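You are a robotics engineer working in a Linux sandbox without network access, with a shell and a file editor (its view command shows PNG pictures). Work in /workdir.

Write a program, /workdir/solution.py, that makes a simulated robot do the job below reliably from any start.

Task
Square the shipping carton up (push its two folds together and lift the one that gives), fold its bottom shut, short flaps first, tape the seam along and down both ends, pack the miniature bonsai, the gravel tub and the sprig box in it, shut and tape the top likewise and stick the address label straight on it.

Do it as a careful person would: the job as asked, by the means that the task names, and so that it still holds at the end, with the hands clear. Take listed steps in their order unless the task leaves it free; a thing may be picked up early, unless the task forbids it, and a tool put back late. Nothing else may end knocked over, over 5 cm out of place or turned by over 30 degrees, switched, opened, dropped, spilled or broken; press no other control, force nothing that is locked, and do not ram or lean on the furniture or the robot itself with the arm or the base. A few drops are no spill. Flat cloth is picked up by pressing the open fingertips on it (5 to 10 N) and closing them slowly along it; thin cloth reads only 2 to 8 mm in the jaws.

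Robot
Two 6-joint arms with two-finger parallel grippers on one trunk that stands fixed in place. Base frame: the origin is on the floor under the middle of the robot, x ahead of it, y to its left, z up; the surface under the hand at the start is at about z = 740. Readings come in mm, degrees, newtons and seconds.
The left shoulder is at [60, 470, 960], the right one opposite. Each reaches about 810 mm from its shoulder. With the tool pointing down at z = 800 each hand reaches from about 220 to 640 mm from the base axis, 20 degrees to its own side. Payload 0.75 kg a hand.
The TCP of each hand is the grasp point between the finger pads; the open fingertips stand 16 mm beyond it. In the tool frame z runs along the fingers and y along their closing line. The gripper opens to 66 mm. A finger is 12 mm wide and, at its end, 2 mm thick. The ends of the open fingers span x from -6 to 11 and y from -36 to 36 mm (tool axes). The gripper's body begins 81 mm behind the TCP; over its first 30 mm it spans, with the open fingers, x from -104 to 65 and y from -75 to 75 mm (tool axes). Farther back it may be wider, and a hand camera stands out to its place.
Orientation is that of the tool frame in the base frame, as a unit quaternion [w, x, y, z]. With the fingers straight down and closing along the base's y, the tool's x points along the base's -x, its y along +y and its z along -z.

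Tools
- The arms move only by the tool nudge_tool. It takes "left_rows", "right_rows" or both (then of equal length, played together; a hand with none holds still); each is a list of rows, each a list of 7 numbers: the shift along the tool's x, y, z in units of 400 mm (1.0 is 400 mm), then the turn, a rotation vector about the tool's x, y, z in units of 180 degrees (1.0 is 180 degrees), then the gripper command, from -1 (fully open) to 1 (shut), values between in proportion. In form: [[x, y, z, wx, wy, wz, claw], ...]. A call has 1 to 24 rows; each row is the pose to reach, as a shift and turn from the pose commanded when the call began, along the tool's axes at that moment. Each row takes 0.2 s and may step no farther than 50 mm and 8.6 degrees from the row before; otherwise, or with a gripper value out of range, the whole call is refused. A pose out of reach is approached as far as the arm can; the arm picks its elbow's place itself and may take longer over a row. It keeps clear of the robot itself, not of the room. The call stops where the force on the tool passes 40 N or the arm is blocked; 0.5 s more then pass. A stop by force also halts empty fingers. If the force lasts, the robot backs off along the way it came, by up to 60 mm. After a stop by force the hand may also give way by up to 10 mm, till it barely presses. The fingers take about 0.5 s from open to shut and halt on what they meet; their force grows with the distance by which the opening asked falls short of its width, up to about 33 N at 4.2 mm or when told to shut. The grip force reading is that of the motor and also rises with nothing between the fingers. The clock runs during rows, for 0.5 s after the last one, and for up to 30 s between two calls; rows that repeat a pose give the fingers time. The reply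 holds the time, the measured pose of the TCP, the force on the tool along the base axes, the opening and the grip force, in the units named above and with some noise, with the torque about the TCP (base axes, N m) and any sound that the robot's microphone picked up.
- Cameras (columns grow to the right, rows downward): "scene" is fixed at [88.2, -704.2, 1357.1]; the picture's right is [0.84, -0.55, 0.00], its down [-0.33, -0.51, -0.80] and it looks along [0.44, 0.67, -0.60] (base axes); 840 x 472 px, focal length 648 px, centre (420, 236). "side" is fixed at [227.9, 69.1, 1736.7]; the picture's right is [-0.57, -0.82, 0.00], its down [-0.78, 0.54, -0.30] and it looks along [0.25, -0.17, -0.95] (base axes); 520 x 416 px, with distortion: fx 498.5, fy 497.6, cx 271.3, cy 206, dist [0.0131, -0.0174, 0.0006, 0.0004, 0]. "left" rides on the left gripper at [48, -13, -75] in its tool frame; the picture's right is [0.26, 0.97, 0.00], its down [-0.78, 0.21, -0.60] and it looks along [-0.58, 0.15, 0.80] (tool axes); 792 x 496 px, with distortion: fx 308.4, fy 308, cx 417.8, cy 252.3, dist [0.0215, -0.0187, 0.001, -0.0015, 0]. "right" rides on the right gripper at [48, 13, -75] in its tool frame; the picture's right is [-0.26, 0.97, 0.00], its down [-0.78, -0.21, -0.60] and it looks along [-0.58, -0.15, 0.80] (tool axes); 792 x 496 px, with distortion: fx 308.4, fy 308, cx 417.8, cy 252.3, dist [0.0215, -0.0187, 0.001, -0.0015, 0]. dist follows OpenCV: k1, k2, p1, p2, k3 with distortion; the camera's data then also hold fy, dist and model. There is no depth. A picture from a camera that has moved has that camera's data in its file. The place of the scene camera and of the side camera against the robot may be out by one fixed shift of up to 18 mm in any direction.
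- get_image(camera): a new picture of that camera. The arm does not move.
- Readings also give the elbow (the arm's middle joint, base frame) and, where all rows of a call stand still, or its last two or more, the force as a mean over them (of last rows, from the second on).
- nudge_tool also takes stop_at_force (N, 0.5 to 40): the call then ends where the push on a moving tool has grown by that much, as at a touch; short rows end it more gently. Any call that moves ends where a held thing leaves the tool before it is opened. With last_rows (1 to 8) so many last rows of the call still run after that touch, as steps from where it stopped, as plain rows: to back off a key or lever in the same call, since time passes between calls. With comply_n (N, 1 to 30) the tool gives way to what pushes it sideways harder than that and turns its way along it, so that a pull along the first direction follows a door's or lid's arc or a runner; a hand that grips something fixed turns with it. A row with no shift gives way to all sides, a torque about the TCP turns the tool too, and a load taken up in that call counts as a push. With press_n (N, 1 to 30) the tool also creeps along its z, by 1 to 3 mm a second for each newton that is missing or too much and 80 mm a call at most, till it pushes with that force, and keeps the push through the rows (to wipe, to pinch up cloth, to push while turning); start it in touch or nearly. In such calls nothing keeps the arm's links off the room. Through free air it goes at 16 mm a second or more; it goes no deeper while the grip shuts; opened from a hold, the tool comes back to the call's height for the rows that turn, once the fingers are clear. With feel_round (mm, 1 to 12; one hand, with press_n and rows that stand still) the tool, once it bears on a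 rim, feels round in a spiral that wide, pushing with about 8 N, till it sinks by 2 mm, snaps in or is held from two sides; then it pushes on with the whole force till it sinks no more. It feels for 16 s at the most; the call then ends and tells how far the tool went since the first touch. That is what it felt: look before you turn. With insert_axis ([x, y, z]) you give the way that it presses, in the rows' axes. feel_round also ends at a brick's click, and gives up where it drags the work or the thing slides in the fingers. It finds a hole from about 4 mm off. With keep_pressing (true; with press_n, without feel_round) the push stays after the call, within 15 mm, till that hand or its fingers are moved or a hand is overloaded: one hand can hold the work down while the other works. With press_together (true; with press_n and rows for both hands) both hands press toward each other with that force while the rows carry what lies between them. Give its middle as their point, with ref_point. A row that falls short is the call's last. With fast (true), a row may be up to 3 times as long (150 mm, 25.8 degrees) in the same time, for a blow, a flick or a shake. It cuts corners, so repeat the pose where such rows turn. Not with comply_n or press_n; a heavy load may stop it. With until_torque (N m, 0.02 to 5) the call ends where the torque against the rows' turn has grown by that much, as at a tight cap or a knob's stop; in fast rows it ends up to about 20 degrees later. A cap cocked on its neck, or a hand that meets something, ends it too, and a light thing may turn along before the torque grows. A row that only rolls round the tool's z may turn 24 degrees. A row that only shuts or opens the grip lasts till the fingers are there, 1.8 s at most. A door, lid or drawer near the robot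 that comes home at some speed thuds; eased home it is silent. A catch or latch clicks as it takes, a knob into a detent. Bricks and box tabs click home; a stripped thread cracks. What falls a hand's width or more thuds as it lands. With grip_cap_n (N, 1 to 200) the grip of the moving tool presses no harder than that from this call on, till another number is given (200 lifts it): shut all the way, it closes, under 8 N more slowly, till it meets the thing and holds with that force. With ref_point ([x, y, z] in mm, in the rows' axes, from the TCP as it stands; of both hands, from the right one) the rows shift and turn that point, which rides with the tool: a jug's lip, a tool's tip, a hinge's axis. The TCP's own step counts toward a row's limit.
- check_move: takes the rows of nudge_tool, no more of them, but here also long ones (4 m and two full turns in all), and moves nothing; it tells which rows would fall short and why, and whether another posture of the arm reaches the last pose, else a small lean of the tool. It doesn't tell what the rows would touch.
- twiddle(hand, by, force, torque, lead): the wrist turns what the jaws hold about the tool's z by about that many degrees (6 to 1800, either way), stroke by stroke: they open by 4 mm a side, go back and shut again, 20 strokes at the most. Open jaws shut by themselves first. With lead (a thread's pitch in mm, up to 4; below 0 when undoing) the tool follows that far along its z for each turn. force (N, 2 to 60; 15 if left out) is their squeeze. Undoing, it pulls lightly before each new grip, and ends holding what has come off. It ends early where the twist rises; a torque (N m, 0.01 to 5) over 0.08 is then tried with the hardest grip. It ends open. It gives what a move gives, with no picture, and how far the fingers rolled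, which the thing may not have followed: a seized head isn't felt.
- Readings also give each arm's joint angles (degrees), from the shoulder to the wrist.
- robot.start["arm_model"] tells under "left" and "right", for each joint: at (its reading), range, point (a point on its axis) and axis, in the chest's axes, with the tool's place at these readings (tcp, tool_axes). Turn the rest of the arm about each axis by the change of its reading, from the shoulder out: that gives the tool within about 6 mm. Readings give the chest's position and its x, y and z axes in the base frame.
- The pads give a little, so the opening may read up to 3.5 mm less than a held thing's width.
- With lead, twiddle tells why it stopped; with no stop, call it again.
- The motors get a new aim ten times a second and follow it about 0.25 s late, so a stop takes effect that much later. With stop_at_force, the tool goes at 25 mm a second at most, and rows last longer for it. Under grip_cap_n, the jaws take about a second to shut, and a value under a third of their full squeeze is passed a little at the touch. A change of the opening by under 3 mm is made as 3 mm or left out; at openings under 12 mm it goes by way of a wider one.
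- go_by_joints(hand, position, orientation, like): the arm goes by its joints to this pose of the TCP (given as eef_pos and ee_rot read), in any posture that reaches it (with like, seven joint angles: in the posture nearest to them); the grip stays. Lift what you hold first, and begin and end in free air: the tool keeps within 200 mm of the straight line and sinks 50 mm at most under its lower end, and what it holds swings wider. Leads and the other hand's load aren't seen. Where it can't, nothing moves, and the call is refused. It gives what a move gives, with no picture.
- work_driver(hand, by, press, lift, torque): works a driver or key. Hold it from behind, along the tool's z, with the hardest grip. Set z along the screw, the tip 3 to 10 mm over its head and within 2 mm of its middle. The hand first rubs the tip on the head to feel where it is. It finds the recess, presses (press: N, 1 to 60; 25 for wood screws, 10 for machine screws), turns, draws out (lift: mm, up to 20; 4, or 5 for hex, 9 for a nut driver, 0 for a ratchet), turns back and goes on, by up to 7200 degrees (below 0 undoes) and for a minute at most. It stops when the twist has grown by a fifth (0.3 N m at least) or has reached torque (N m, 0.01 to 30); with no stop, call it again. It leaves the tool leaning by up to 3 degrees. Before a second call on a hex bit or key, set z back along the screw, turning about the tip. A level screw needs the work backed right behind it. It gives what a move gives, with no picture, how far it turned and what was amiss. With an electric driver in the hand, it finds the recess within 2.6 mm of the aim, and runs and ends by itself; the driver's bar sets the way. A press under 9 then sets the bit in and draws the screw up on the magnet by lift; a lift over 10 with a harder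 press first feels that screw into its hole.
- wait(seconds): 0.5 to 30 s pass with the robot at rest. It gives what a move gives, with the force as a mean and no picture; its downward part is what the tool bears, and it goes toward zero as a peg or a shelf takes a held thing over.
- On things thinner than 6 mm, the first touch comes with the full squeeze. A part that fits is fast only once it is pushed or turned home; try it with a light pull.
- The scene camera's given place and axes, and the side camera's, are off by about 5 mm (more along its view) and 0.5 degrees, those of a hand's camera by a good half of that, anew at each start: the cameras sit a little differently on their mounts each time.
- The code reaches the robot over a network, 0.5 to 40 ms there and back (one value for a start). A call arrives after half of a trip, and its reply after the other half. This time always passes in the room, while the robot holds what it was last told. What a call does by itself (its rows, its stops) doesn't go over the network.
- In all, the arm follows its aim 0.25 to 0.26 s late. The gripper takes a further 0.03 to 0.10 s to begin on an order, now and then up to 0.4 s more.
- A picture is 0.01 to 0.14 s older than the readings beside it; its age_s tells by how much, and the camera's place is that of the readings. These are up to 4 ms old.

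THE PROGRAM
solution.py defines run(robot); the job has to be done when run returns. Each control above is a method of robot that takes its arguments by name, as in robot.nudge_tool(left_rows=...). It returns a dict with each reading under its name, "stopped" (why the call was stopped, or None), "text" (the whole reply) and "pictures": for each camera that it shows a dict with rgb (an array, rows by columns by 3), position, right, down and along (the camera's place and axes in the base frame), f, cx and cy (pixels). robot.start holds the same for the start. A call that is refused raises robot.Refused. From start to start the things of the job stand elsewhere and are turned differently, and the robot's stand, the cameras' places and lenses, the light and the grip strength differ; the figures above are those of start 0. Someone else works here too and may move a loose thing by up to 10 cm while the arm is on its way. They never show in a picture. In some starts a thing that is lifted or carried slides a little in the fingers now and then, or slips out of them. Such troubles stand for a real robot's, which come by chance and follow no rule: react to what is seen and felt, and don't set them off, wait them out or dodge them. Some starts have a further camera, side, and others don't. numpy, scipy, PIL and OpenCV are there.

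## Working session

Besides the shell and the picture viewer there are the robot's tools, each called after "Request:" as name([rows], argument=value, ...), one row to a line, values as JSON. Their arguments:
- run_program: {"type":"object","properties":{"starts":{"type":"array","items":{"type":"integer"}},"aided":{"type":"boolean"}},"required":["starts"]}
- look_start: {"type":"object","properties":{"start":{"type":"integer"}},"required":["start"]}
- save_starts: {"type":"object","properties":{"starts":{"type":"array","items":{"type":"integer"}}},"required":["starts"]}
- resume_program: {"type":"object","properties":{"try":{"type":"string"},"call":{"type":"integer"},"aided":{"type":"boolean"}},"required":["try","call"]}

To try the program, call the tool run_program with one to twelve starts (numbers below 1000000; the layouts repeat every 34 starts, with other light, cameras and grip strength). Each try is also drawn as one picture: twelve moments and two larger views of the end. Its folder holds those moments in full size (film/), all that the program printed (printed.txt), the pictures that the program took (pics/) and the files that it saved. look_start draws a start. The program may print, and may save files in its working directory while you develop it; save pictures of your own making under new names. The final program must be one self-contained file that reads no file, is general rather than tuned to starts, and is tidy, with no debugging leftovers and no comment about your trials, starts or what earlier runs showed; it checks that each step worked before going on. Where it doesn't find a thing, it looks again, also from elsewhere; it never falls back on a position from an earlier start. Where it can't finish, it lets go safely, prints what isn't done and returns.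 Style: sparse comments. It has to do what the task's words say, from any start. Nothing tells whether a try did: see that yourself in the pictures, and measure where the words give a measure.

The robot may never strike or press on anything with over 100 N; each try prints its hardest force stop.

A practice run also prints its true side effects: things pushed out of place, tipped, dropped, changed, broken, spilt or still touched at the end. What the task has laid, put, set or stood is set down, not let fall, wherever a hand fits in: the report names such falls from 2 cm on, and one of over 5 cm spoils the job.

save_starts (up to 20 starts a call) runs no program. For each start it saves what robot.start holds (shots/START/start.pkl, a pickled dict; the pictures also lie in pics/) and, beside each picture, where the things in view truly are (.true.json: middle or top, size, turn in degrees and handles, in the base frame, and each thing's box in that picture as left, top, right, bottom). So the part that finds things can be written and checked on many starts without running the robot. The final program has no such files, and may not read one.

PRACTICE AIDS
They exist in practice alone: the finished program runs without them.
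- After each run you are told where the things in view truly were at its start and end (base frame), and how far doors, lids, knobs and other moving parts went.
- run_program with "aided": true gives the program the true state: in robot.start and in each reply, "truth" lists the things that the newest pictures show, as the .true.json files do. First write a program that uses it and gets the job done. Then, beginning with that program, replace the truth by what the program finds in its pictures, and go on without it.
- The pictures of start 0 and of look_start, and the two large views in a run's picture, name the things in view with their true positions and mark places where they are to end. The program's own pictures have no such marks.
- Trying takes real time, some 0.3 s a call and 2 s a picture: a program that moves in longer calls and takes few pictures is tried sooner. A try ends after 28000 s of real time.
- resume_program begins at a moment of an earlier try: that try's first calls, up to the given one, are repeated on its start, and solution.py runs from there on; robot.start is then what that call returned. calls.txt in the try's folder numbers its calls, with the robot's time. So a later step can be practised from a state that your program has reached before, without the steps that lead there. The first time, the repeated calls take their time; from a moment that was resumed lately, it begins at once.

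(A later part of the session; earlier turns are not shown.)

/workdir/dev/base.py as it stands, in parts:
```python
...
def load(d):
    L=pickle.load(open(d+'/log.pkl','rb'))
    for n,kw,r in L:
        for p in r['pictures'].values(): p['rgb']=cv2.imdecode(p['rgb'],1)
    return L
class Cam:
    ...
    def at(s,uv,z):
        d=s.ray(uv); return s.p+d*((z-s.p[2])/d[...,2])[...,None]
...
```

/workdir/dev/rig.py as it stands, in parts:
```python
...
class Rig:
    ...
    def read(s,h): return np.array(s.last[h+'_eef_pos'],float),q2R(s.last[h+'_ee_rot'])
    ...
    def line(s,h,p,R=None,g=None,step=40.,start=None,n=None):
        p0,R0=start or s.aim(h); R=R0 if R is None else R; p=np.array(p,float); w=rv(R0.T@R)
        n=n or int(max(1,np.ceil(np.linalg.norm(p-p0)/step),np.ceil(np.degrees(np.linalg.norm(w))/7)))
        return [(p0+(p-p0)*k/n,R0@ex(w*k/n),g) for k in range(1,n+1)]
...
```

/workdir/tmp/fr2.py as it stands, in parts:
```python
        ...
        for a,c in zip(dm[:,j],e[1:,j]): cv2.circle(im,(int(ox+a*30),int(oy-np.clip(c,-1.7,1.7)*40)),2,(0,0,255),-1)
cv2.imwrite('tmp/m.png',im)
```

View /workdir/tmp/m1.png

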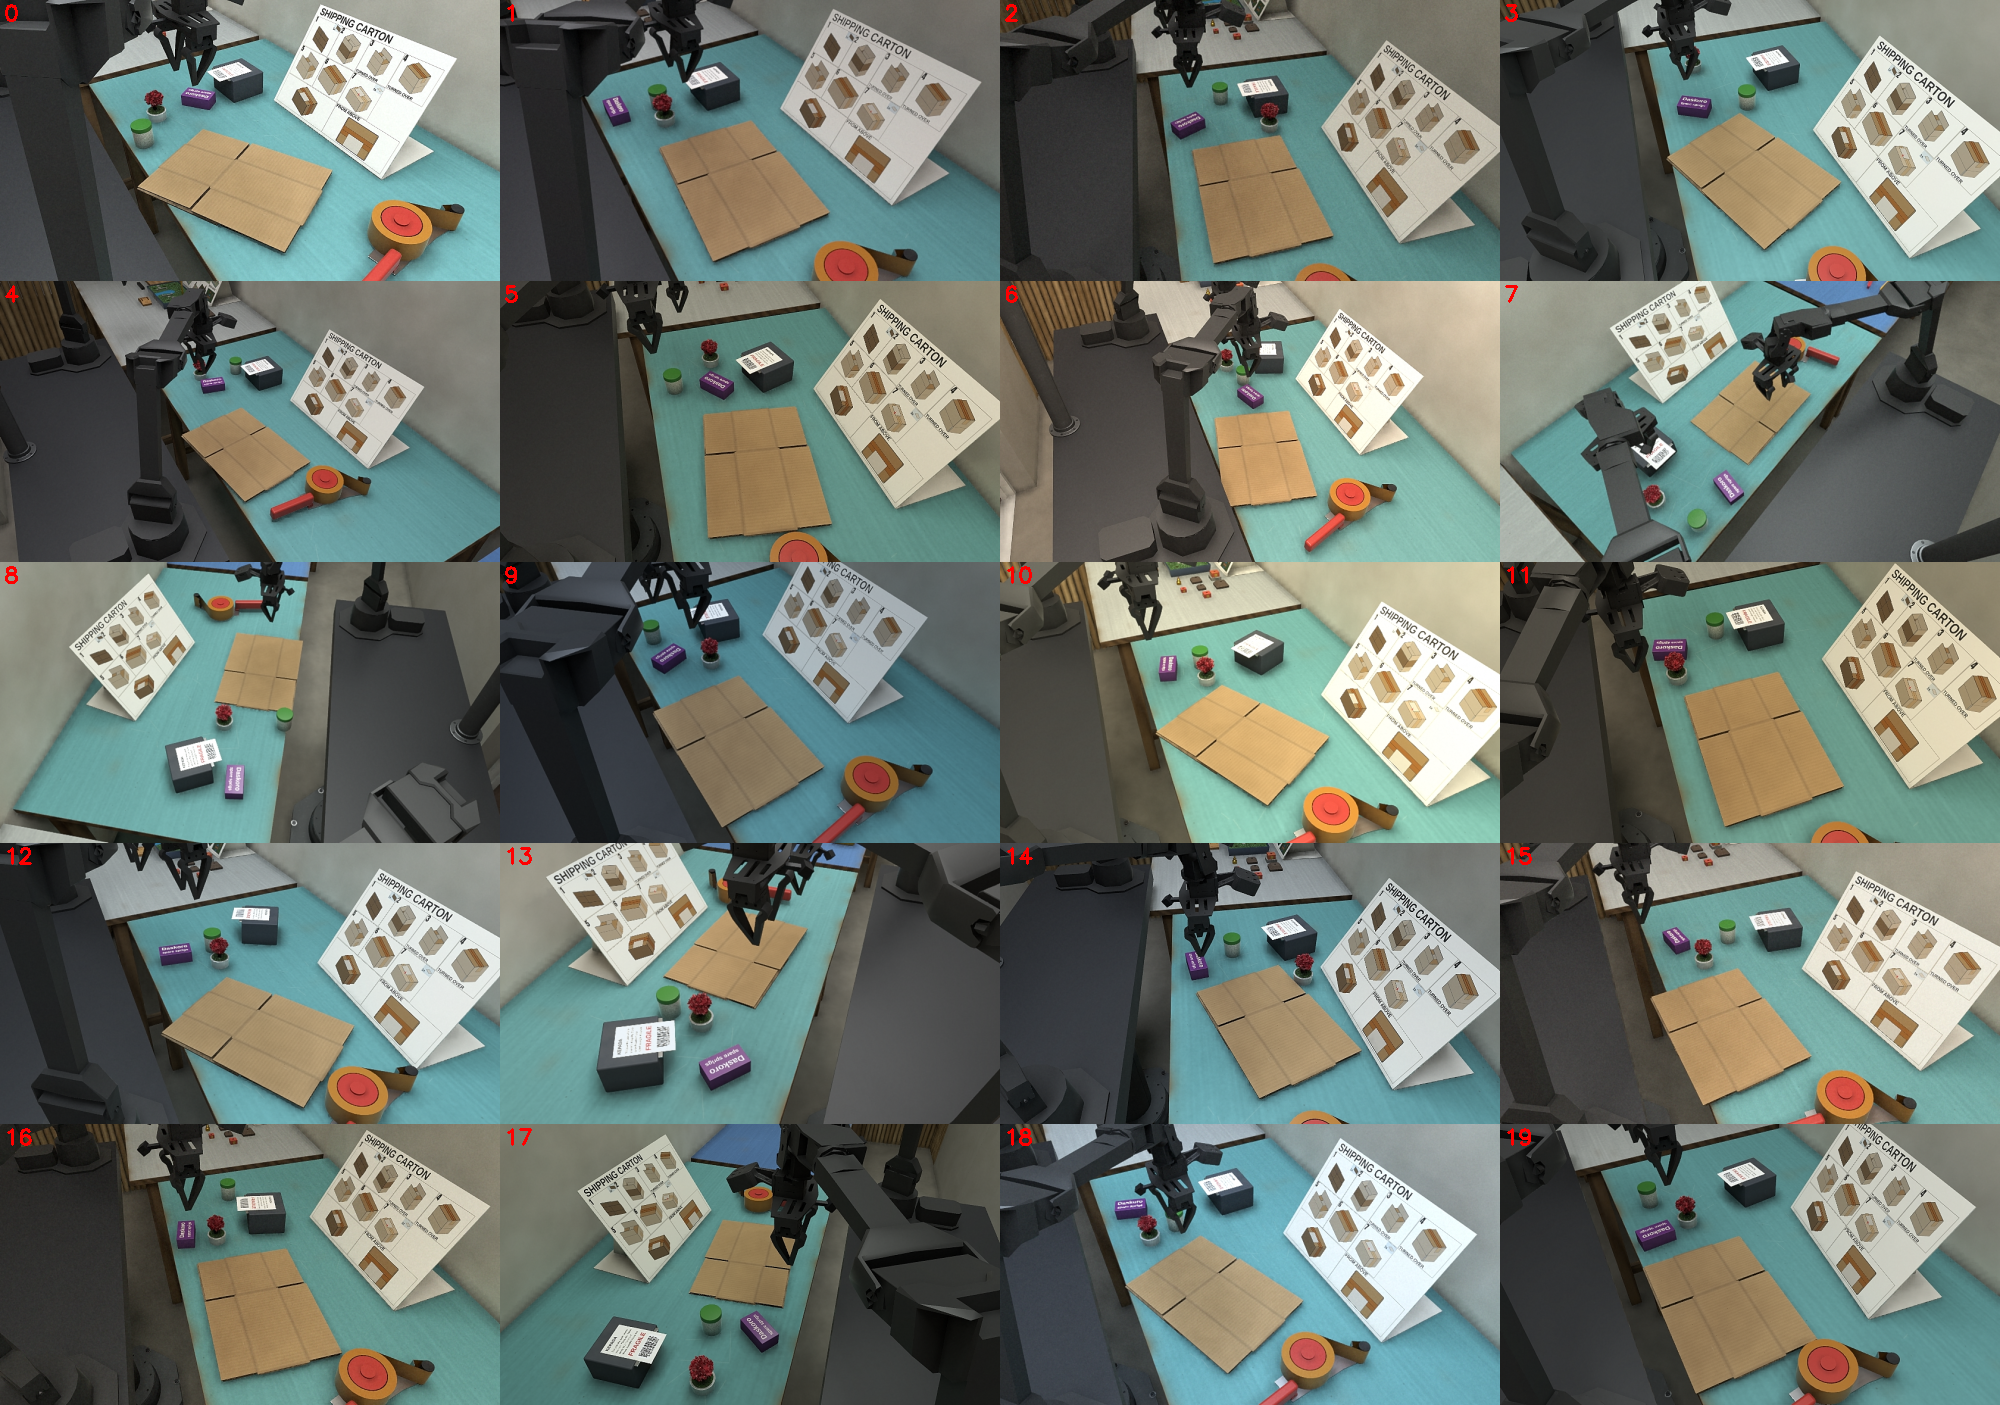

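View /workdir/tmp/m2.png

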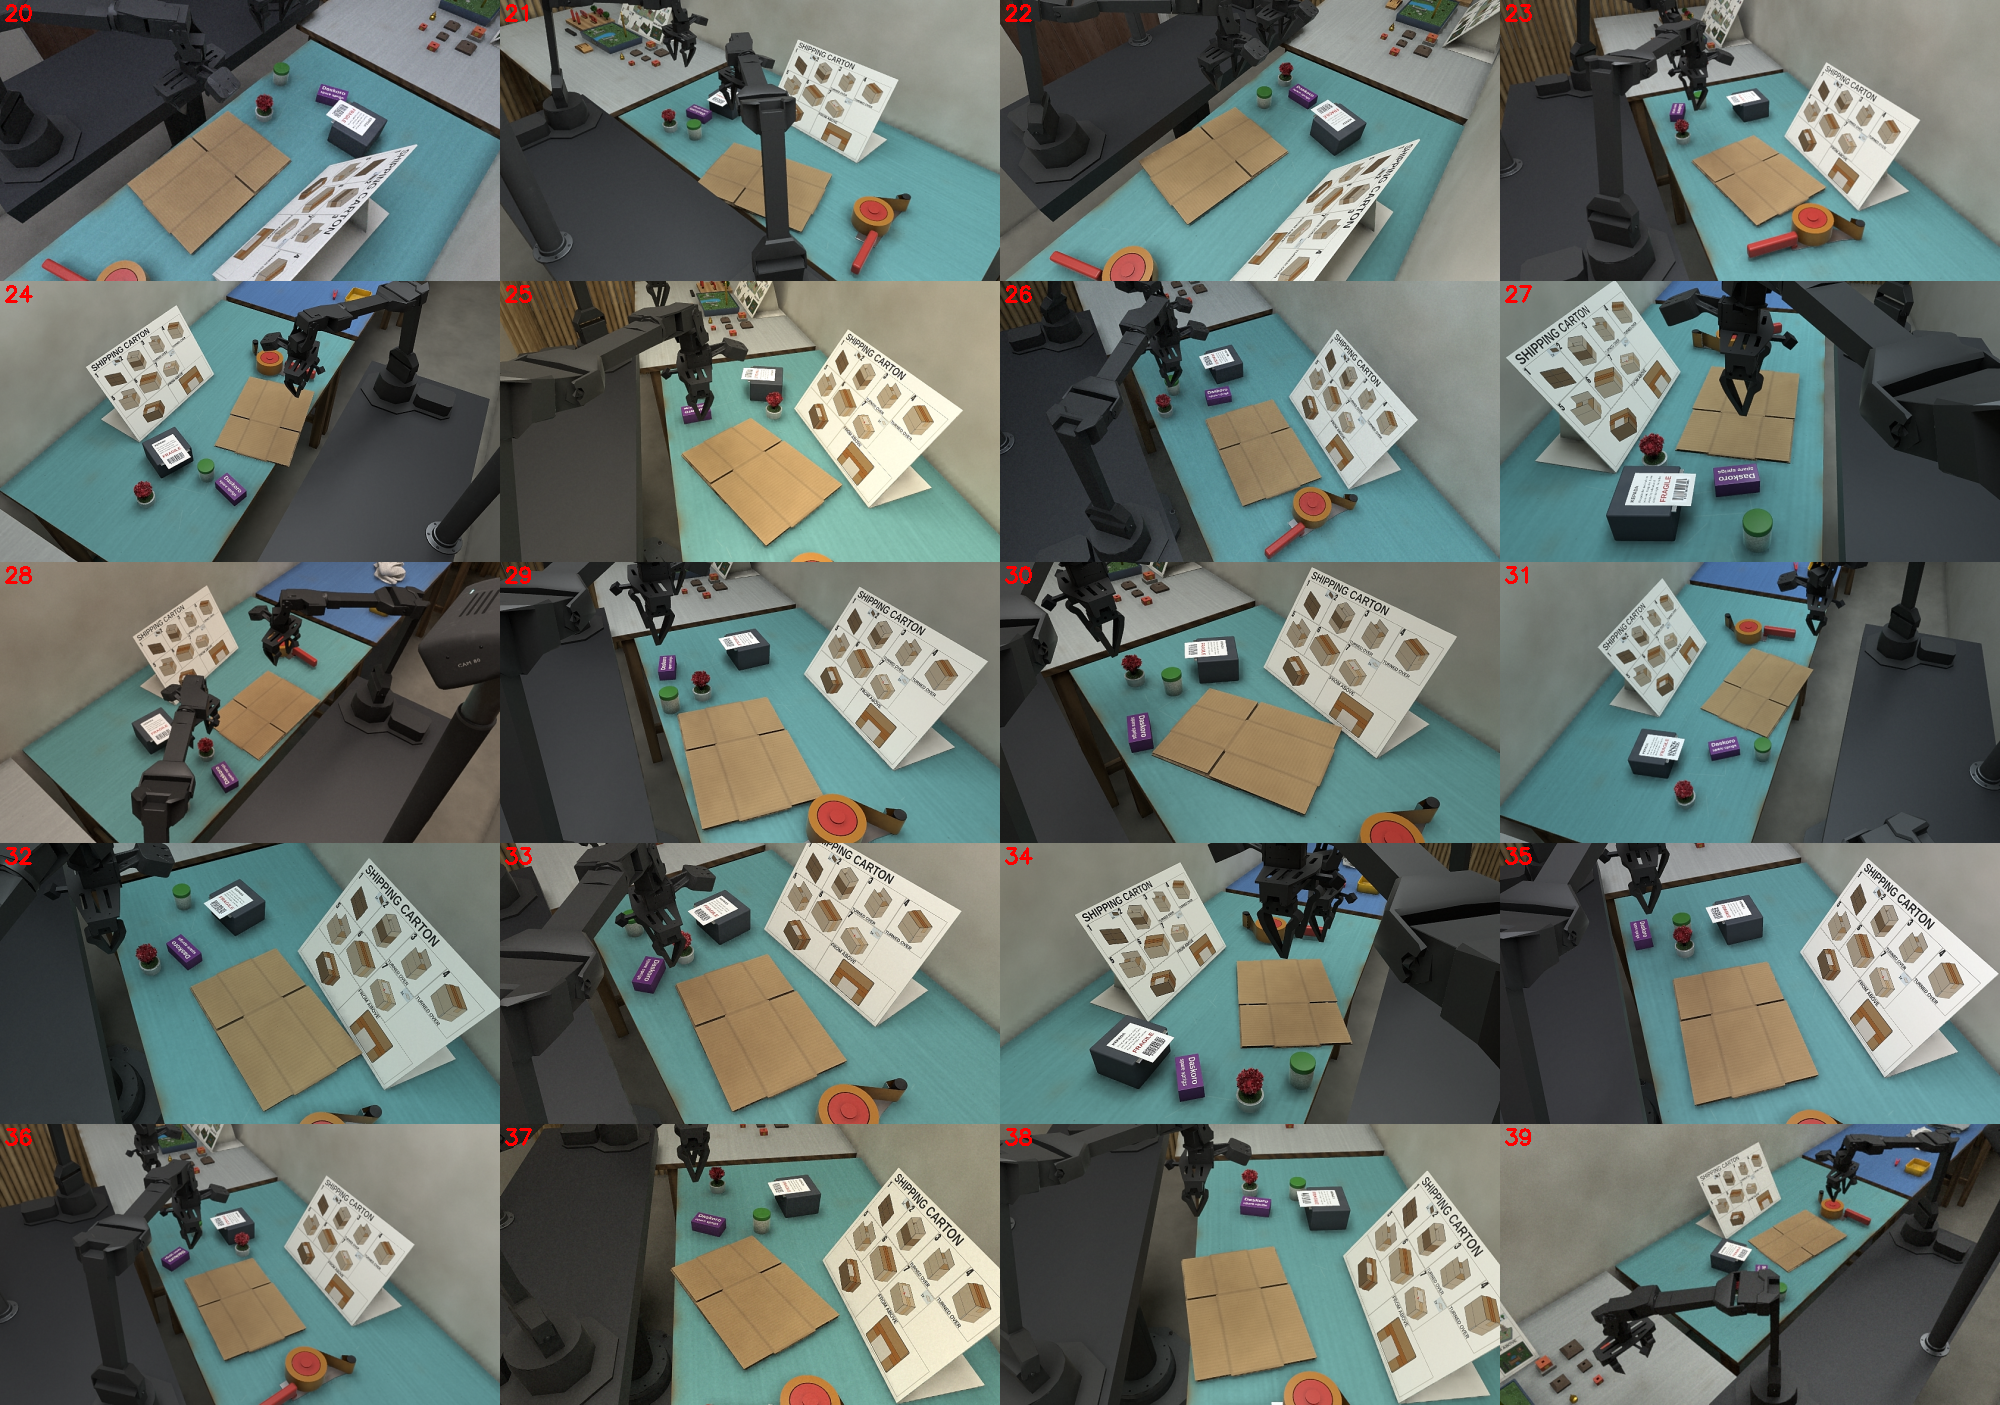

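```bash
cd /workdir
cat dev/x_cal.py; cat tmp/an3.py; cat dev/dry.py; python3 - <<'E'
import pickle
for s in (0,5,22):
    st=pickle.load(open(f'/workdir/shots/{s}/start.pkl','rb'))
    print({k:v for k,v in st.items() if k not in('pictures','text','arm_model')}); print(st['arm_model']['left']); print({k:(v if k!='rgb' else v.shape) for k,v in st['pictures']['left'].items()}); break
import numpy as np
for s in range(0,40,3):
    st=pickle.load(open(f'/workdir/shots/{s}/start.pkl','rb')); p=st['pictures']['left']
    print(s,st['left_eef_pos'],st['right_eef_pos'],st['left_joint angles'],st['chest position'],p['rgb'].shape,round(p['f']),round(p['cx']),round(p['cy']))
E
```

```text
def path_ok(h,p0,R0,q,p,R):
    w=rv(R0.T@R)
    for t in np.linspace(0,1,15):
        q=ik(h,p0+(p-p0)*t,R0@ex(w*t),q)
        if margin(q)<8 or abs(q[4])<15 or q[2]<25: return None
    return q
class B:
    def __init__(s,robot):
        s.r=robot; s.last=robot.start
        s.cmd={h:(np.array(s.last[h+'_eef_pos']),q2R(s.last[h+'_ee_rot'])) for h in HANDS}
        s.g={'left':-1,'right':-1}
    def move(s,h,p,R,g=None,step=40,**kw):
        if g is not None: s.g[h]=g
        p=np.array(p,float)
        p0,R0=s.cmd[h]; w=rv(R0.T@R)
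        n=int(max(1,np.ceil(np.linalg.norm(p-p0)/step),np.ceil(np.degrees(np.linalg.norm(w))/8)))
        rows=[[float(v) for v in list(R0.T@(p-p0)*k/n/400)+list(w*k/n/np.pi)+[s.g[h]]] for k in range(1,n+1)]
        s.last=s.r.nudge_tool(**{h+'_rows':rows},**kw)
        s.cmd[h]=(p,R); s.r.note(h=h,p=p,R=R)
        return s.last
def run(robot):
    robot=Log(robot); b=B(robot); rng=np.random.default_rng(1)
    T={t['name']:t for t in robot.start['truth']}
    C=np.array(T['shipping carton left wall']['pivot'])
    for h in ('right','left'):
        home=b.cmd[h]
        o='left' if h=='right' else 'right'
        b.move(o,[300,-SIDE[o]*400,1050],frame([0,0,-1],[0,1,0]))
        n=0
        while n<22:
            z=unit([rng.uniform(-.5,1),SIDE[h]*rng.uniform(-.4,1.5),-1]); a=rng.uniform(-2,2)+SIDE[h]*.7
            R=frame(z,[-np.sin(a),np.cos(a),0])
            look=R@unit([-0.3,-SIDE[h]*.12,0.95])
            if look[2]>-.6: continue
            p=C+rng.uniform(-25,25,3)*[1,1,0]-look*rng.uniform(240,340)-R@[48,13*SIDE[h],-75]
            if p[2]<860 or p[0]>C[0]+100 or p[0]<220: continue
            if np.linalg.norm(rv(b.cmd[h][1].T@R))>2.2: continue
            if path_ok(h,*b.cmd[h],q6(b.last,h),p,R) is None: continue
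            b.move(h,p,R,g=1); b.r.wait(seconds=0.5); b.r.get_image(camera=h); n+=1
        p,R=b.cmd[h]; b.move(h,[p[0],p[1]-SIDE[h]*60,1000],R)
    robot.save()
import sys; sys.path.insert(0,'dev'); sys.path.insert(0,'tmp')
from an2 import *
def grav(h,q):
    T,R,P,A=chain(h,q); g=np.array([0,0,-9.81])
    ms=[(0.8,(P[1]+P[2])/2,2),(0.75,(P[2]+P[3])/2,3),(0.9,P[3]+R[:,2]*85,6)]
    tau=np.zeros(6)
    for m,c,n in ms: tau[:n]+=(np.cross(c-P[:n],m*g)*A[:n]).sum(1)/1000
    return tau
def model(x,h,q,tau,mode):
    dq=x[:6].copy()
    if 'g' in mode: dq+=x[12:18]*grav(h,q)
    if 'b' in mode: dq+=x[18:24]*np.tanh(grav(h,q)/np.array([1,.5,.5,.1,.1,.1]))
    if 's' in mode: dq+=x[24:30]*np.sin(np.radians(q))+x[30:36]*np.cos(np.radians(q))
    if 't' in mode: dq+=x[36:42]*tau
    T,R=fk(h,q+dq); return T+R@x[6:9],R@ex(np.radians(x[9:12]))
for d in sys.argv[1:]:
    L=load(d); Rc,tc=carton(L); P0,N0,I=edges(); P=P0@Rc.T+tc; N=N0@Rc.T
    O=pickle.load(open('tmp/cal_'+d.split('/')[-1]+'.pkl','rb'))
    for h in HANDS:
        D=[]
        for o in O:
            if o[0]!=h: continue
            i=o[9]; cam=Cam(L[i][2]['pictures'][h]); rd=L[i-1][2]
            D.append(dict(cam=cam,q=o[1],tau=o[4],dt=o[2],dr=o[3],S=card(cam.rgb)))
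        sd=np.std([e['S'] for e in D],0); m=cv2.dilate((sd<6).astype(np.uint8),np.ones((7,7)))>0
        for e in D: e['S'][m]=np.nan; T,R=fk(h,e['q']); e['rel']=np.r_[R.T@(e['cam'].p-T),rv(R.T@e['cam'].R)]
        rel=np.mean([e['rel'] for e in D],0); cR=ex(rel[3:])
        def r0(x):
            out=[x[:6]/5,x[6:9]/3,x[9:12]/3,x[12:]]
            for e in D:
                T,R=model(x,h,e['q'],e['tau'],''); T0,R0=fk(h,e['q']); out+=[(T-T0-e['dt'])/2,(np.degrees(rv(R@R0.T))-e['dr'])/.5]
            return np.concatenate(out)
        x=least_squares(r0,np.zeros(42),loss='cauchy').x
        def setc(x,e,mode): T,R=model(x,h,e['q'],e['tau'],mode); e['cam'].p=T+R@rel[:3]; e['cam'].R=R@cR
        for mode,rng in(('',8),('',5),('g',5),('gb',4),('gs',4),('gt',4)):
            for e in D:
                setc(x,e,mode if rng>4 else 'g'); cam=e['cam']; uv=cam.px(P); T=cam.px(P+np.cross(N,[0,0,1]))-uv; nn=np.c_[T[:,1],-T[:,0]]; nn/=np.linalg.norm(nn,axis=1)[:,None]; nn*=np.sign(((cam.px(P+N)-uv)*nn).sum(1))[:,None]
                o=np.arange(-rng,rng+.01,.25); V=samp(e['S'],uv[:,None]+nn[:,None]*o[None,:,None]); G=np.nan_to_num(V[:,:-4]-V[:,4:]); k=G.argmax(1); ok=(G.max(1)>6)&(k>0)&(k<G.shape[1]-1)
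                e['m']=(P[ok][::2],(uv+nn*o[k+2][:,None])[ok][::2],nn[ok][::2])
            def res(x):
                out=[x[:6]/5,x[6:9]/3,x[9:12]/3,x[12:]/2]
                for e in D:
                    setc(x,e,mode); a,b,c=e['m']; out.append(((e['cam'].px(a)-b)*c).sum(1))
                return np.concatenate(out)
            y=least_squares(res,x,loss='cauchy',f_scale=1,max_nfev=15).x; e_=res(y)[42:]
            if rng>4: x=y
            if rng<8: print(d[-7:],h,mode,'med',np.median(abs(e_)).round(2),'dq',y[:6],'mount',y[6:12],'\n      ',*[y[a:b] for k,a,b in(('g',12,18),('b',18,24),('s',24,36),('t',36,42)) if k in mode])
# kinematic mock: python3 dev/dry.py [start] [run call]
import sys,pickle,json,glob,os,numpy as np
sys.path.insert(0,'/workdir'); exec(open('/workdir/dev/base.py').read())
S=sys.argv[1] if len(sys.argv)>1 else '7'
import solution
class Mock:
    class Refused(Exception): pass
    def __init__(s):
        if len(sys.argv)>2:
            L=[l for l in load(glob.glob(f'/workdir/runs/{sys.argv[1]}*')[0]) if l[0]!='note']; k=int(sys.argv[2])-solution.BASE; st=dict(L[0][2]); 
            for l in L[:k+1]:
                pics=dict(st['pictures'],**l[2]['pictures']); st.update(l[2]); st['pictures']=pics
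            s.start=st
        else:
            s.start=pickle.load(open(f'/workdir/shots/{S}/start.pkl','rb')); T={}
            for f in glob.glob(f'/workdir/shots/{S}/pics/*.true.json'):
                for t in json.load(open(f))['things']: T[t['name']]=t
            s.start['truth']=list(T.values())
        s.st=dict(s.start,stopped=None,text=''); s.n=0
    def out(s): s.n+=1; return dict(s.st,pictures={})
    def nudge_tool(s,**kw):
        for h in HANDS:
            rows=kw.get(h+'_rows')
            if not rows: continue
            assert len(rows)<=24
            p0,R0=np.array(s.st[h+'_eef_pos']),q2R(s.st[h+'_ee_rot']); q=q6(s.st,h)
            for r in rows:
                p,R=p0+R0@np.array(r[:3])*400,R0@ex(np.array(r[3:6])*np.pi); q=ik(h,p,R,q)
                assert q is not None and margin(q)>=0,(h,p,q)
                if trunk_gap(h,p,R)<0: print('near trunk',h,p.round(),round(trunk_gap(h,p,R)),file=sys.stderr)
            s.st[h+'_eef_pos']=list(p); s.st[h+'_ee_rot']=R2q(R); s.st[h+'_joint angles']=[q[0],q[1],0,*q[2:]]; s.st[h+'_opening']=33*(1-r[6])
        return s.out()
    def get_image(s,camera): return dict(s.out(),pictures={camera:s.start['pictures'].get(camera) or list(s.start['pictures'].values())[0]})
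    def go_by_joints(s,hand,position,orientation,like=None):
        q=ik(hand,np.array(position),q2R(orientation),None if like is None else np.array(like[:2]+like[3:])); s.st[hand+'_eef_pos']=position; s.st[hand+'_ee_rot']=orientation; s.st[hand+'_joint angles']=[q[0],q[1],0,*q[2:]]; return s.out()
    def wait(s,seconds): return s.out()
    def check_move(s,**kw): return s.out()
import solution; os.chdir('/workdir/tmp'); m=Mock(); solution.run(m)
t=open('out.txt').read(); i=t.find('Traceback'); print('dry ok, calls',m.n) if i<0 else print(t[max(0,i-200):i]+'\n'.join(l for l in t[i:].split('\n') if '~~' not in l and '^^' not in l))
{'stopped': None, 't': 0.0, 'left_eef_pos': [358.5, 214.0, 1015.0], 'left_ee_rot': [-0.008, 0.001, 1.0, 0.007], 'left_force': [0.7, 0.4, -0.6], 'left_torque': [0.01, 0.0, -0.02], 'left_opening': 65.9, 'left_grasp_force': 0.0, 'left_joint angles': [40.5, 7.7, 0.0, 88.8, 0.0, 84.6, 40.4], 'left_elbow': [135.8, 404.9, 1249.1], 'right_eef_pos': [321.2, -148.0, 1047.7], 'right_ee_rot': [-0.006, -0.002, 1.0, -0.007], 'right_force': [0.4, 0.1, -0.1], 'right_torque': [0.0, -0.05, 0.02], 'right_opening': 65.9, 'right_grasp_force': 0.1, 'right_joint angles': [50.9, 11.5, 0.0, 77.4, 0.1, 92.1, 50.6], 'right_elbow': [135.0, -378.1, 1242.0], 'chest position': [-0.1, 0.2, 960.1], 'chest axes': [[1.0, 0.0, 0.0], [0.0, 1.0, 0.0], [0.0, 0.0, 1.0]]}
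{'at': [40.54, 7.75, 0.0, 88.83, 0.03, 84.64, 40.38], 'range': [[-175.0, 175.0], [-104.0, 70.0], [0.0, 0.0], [2.0, 178.0], [-175.0, 175.0], [-105.0, 126.0], [-175.0, 175.0]], 'point': [[60.0, 470.0, -48.0], [60.0, 470.0, 0.0], [60.0, 470.0, 0.0], [135.6, 405.4, 289.2], [286.6, 276.2, 266.3], [362.0, 211.6, 254.9], [360.3, 213.0, 150.1]], 'axis': [[0.0, 0.0, -1.0], [0.65, 0.7599, 0.0], [0.0, 0.0, 0.0], [0.65, 0.7599, 0.0], [-0.7549, 0.6457, 0.1146], [0.65, 0.76, -0.0005], [0.0164, -0.0134, 0.9998]], 'slides': [False, False, False, False, False, False, False], 'tcp': [358.8, 214.3, 55.2], 'tool_axes': [[-0.9999, 0.0019, 0.0157], [0.0021, 0.9999, 0.0134], [-0.0156, 0.0134, -0.9998]]}
{'position': array([ 311.5,  200.3, 1089.6]), 'right': array([-0.2548,  0.9668,  0.0182]), 'down': array([0.7864, 0.1962, 0.5857]), 'along': array([ 0.5626,  0.1636, -0.8104]), 'f': 308.4, 'cx': 417.8, 'cy': 252.3, 'fy': 308.0, 'dist': array([ 0.0215, -0.0187,  0.001 , -0.0015,  0.    ]), 'model': 'radial', 'age_s': 0.042, 'rgb': (496, 792, 3)}
0 [358.5, 214.0, 1015.0] [321.2, -148.0, 1047.7] [40.5, 7.7, 0.0, 88.8, 0.0, 84.6, 40.4] [-0.1, 0.2, 960.1] (496, 792, 3) 308 418 252
3 [346.6, 63.3, 979.6] [315.4, -159.3, 1028.9] [54.8, 30.3, 0.0, 61.6, 0.1, 89.6, 54.5] [-0.0, -0.2, 960.0] (496, 792, 3) 308 418 252
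6 [336.5, 108.7, 1039.4] [319.0, -152.5, 1035.3] [52.6, 20.3, 0.0, 66.2, 0.0, 94.8, 52.3] [-0.1, 0.1, 959.9] (496, 792, 3) 308 418 252
9 [332.4, 119.4, 981.3] [314.1, -163.1, 1087.7] [52.1, 18.5, 0.0, 80.0, 0.1, 82.8, 51.9] [0.0, -0.1, 960.1] (496, 792, 3) 308 418 252
12 [276.4, 87.4, 1054.1] [301.9, -184.2, 1095.6] [60.5, 17.0, 0.0, 68.3, 0.1, 96.0, 60.3] [0.0, -0.0, 960.1] (496, 792, 3) 308 418 252
15 [322.1, 146.2, 1048.9] [264.5, -116.9, 1064.7] [51.0, 12.1, 0.0, 76.4, 0.0, 92.8, 50.8] [0.1, 0.1, 960.0] (496, 792, 3) 308 418 252
18 [327.9, 132.2, 1040.5] [383.1, -163.5, 981.1] [51.6, 15.2, 0.0, 73.6, 0.0, 92.6, 51.3] [-0.1, 0.1, 960.0] (496, 792, 3) 308 418 252
21 [419.5, 287.1, 1005.5] [341.7, -84.9, 1009.1] [27.0, 9.9, 0.0, 87.8, -0.1, 83.6, 26.8] [0.1, -0.3, 960.0] (496, 792, 3) 308 418 252
24 [412.3, 770.3, 971.8] [268.9, -107.2, 1060.0] [-40.4, 22.6, 0.0, 75.5, -0.1, 83.1, -40.1] [-0.1, 0.1, 959.8] (496, 792, 3) 308 418 252
27 [344.1, 78.1, 1031.8] [314.6, -276.7, 1092.4] [54.0, 27.4, 0.0, 56.4, 0.1, 97.6, 53.7] [-0.1, -0.1, 960.0] (496, 792, 3) 308 418 252
30 [323.8, 143.1, 1019.0] [269.7, -101.7, 1067.4] [51.1, 12.9, 0.0, 81.0, 0.0, 87.3, 50.9] [-0.1, -0.1, 960.0] (496, 792, 3) 308 418 252
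33 [330.2, 125.8, 1020.5] [337.2, -102.4, 981.1] [51.8, 16.6, 0.0, 75.4, 0.1, 89.4, 51.5] [0.1, 0.1, 960.1] (496, 792, 3) 308 418 252
36 [308.9, 173.9, 1070.6] [322.9, -142.1, 1024.2] [50.0, 6.1, 0.0, 80.3, 0.0, 94.7, 49.9] [0.1, -0.2, 960.0] (496, 792, 3) 308 418 252
39 [345.2, 691.6, 981.2] [298.5, -189.9, 1081.6] [-37.8, 3.2, 0.0, 101.3, -0.1, 77.1, -37.6] [-0.1, -0.0, 959.9] (496, 792, 3) 308 418 252
```

```bash
cd /workdir && cat > tmp/col.py <<'E'
import sys,pickle,json,glob; exec(open('dev/base.py').read())
np.set_printoptions(suppress=True,linewidth=200,precision=2)
# chroma scatter of every picture, one panel per camera kind
P={c:np.zeros((500,500,3),np.uint8)+255 for c in('scene','hand')}; st_={}
for s in range(40):
    st=pickle.load(open(f'shots/{s}/start.pkl','rb'))
    for c,p in st['pictures'].items():
        if c=='side': continue
        im=cv2.GaussianBlur(p['rgb'],(0,0),.8); g=cv2.morphologyEx(im,cv2.MORPH_GRADIENT,np.ones((3,3))).max(2)
        L=np.log(im.astype(np.float32)+8); a=L[...,0]-L[...,1]; b=L[...,1]-L[...,2]; m=g<22
        x=np.clip(200+a[m]*170,0,499).astype(int); y=np.clip(300-b[m]*170,0,499).astype(int)
        H=np.zeros((500,500)); np.add.at(H,(y,x),1); k=H[y,x]>=2
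        P['scene' if c=='scene' else 'hand'][y[k],x[k]]=im[m][k][:,::-1]
for im in P.values():
    for t in np.arange(-1,1.8,.5):
        cv2.line(im,(int(200+t*170),0),(int(200+t*170),499),(0,0,0)); cv2.line(im,(0,int(300-t*170)),(499,int(300-t*170)),(0,0,0))
        cv2.putText(im,'%.1f'%t,(int(202+t*170),495),0,.4,(0,0,0)); cv2.putText(im,'%.1f'%t,(0,int(298-t*170)),0,.4,(0,0,0))
cv2.imwrite('tmp/m.png',np.hstack(list(P.values())))
E
python3 tmp/col.py; python3 - <<'E'
import cv2,numpy as np
o=[cv2.resize(cv2.imread(f'/workdir/shots/{s}/pics/000_{c}.png'),(396,248),interpolation=cv2.INTER_AREA) for s in(0,9,10,22,28,31) for c in('left','right')]
cv2.imwrite('/workdir/tmp/m1.png',np.vstack([np.hstack(o[i:i+4]) for i in(0,4,8)]))
E
```

```text
(no output)
```

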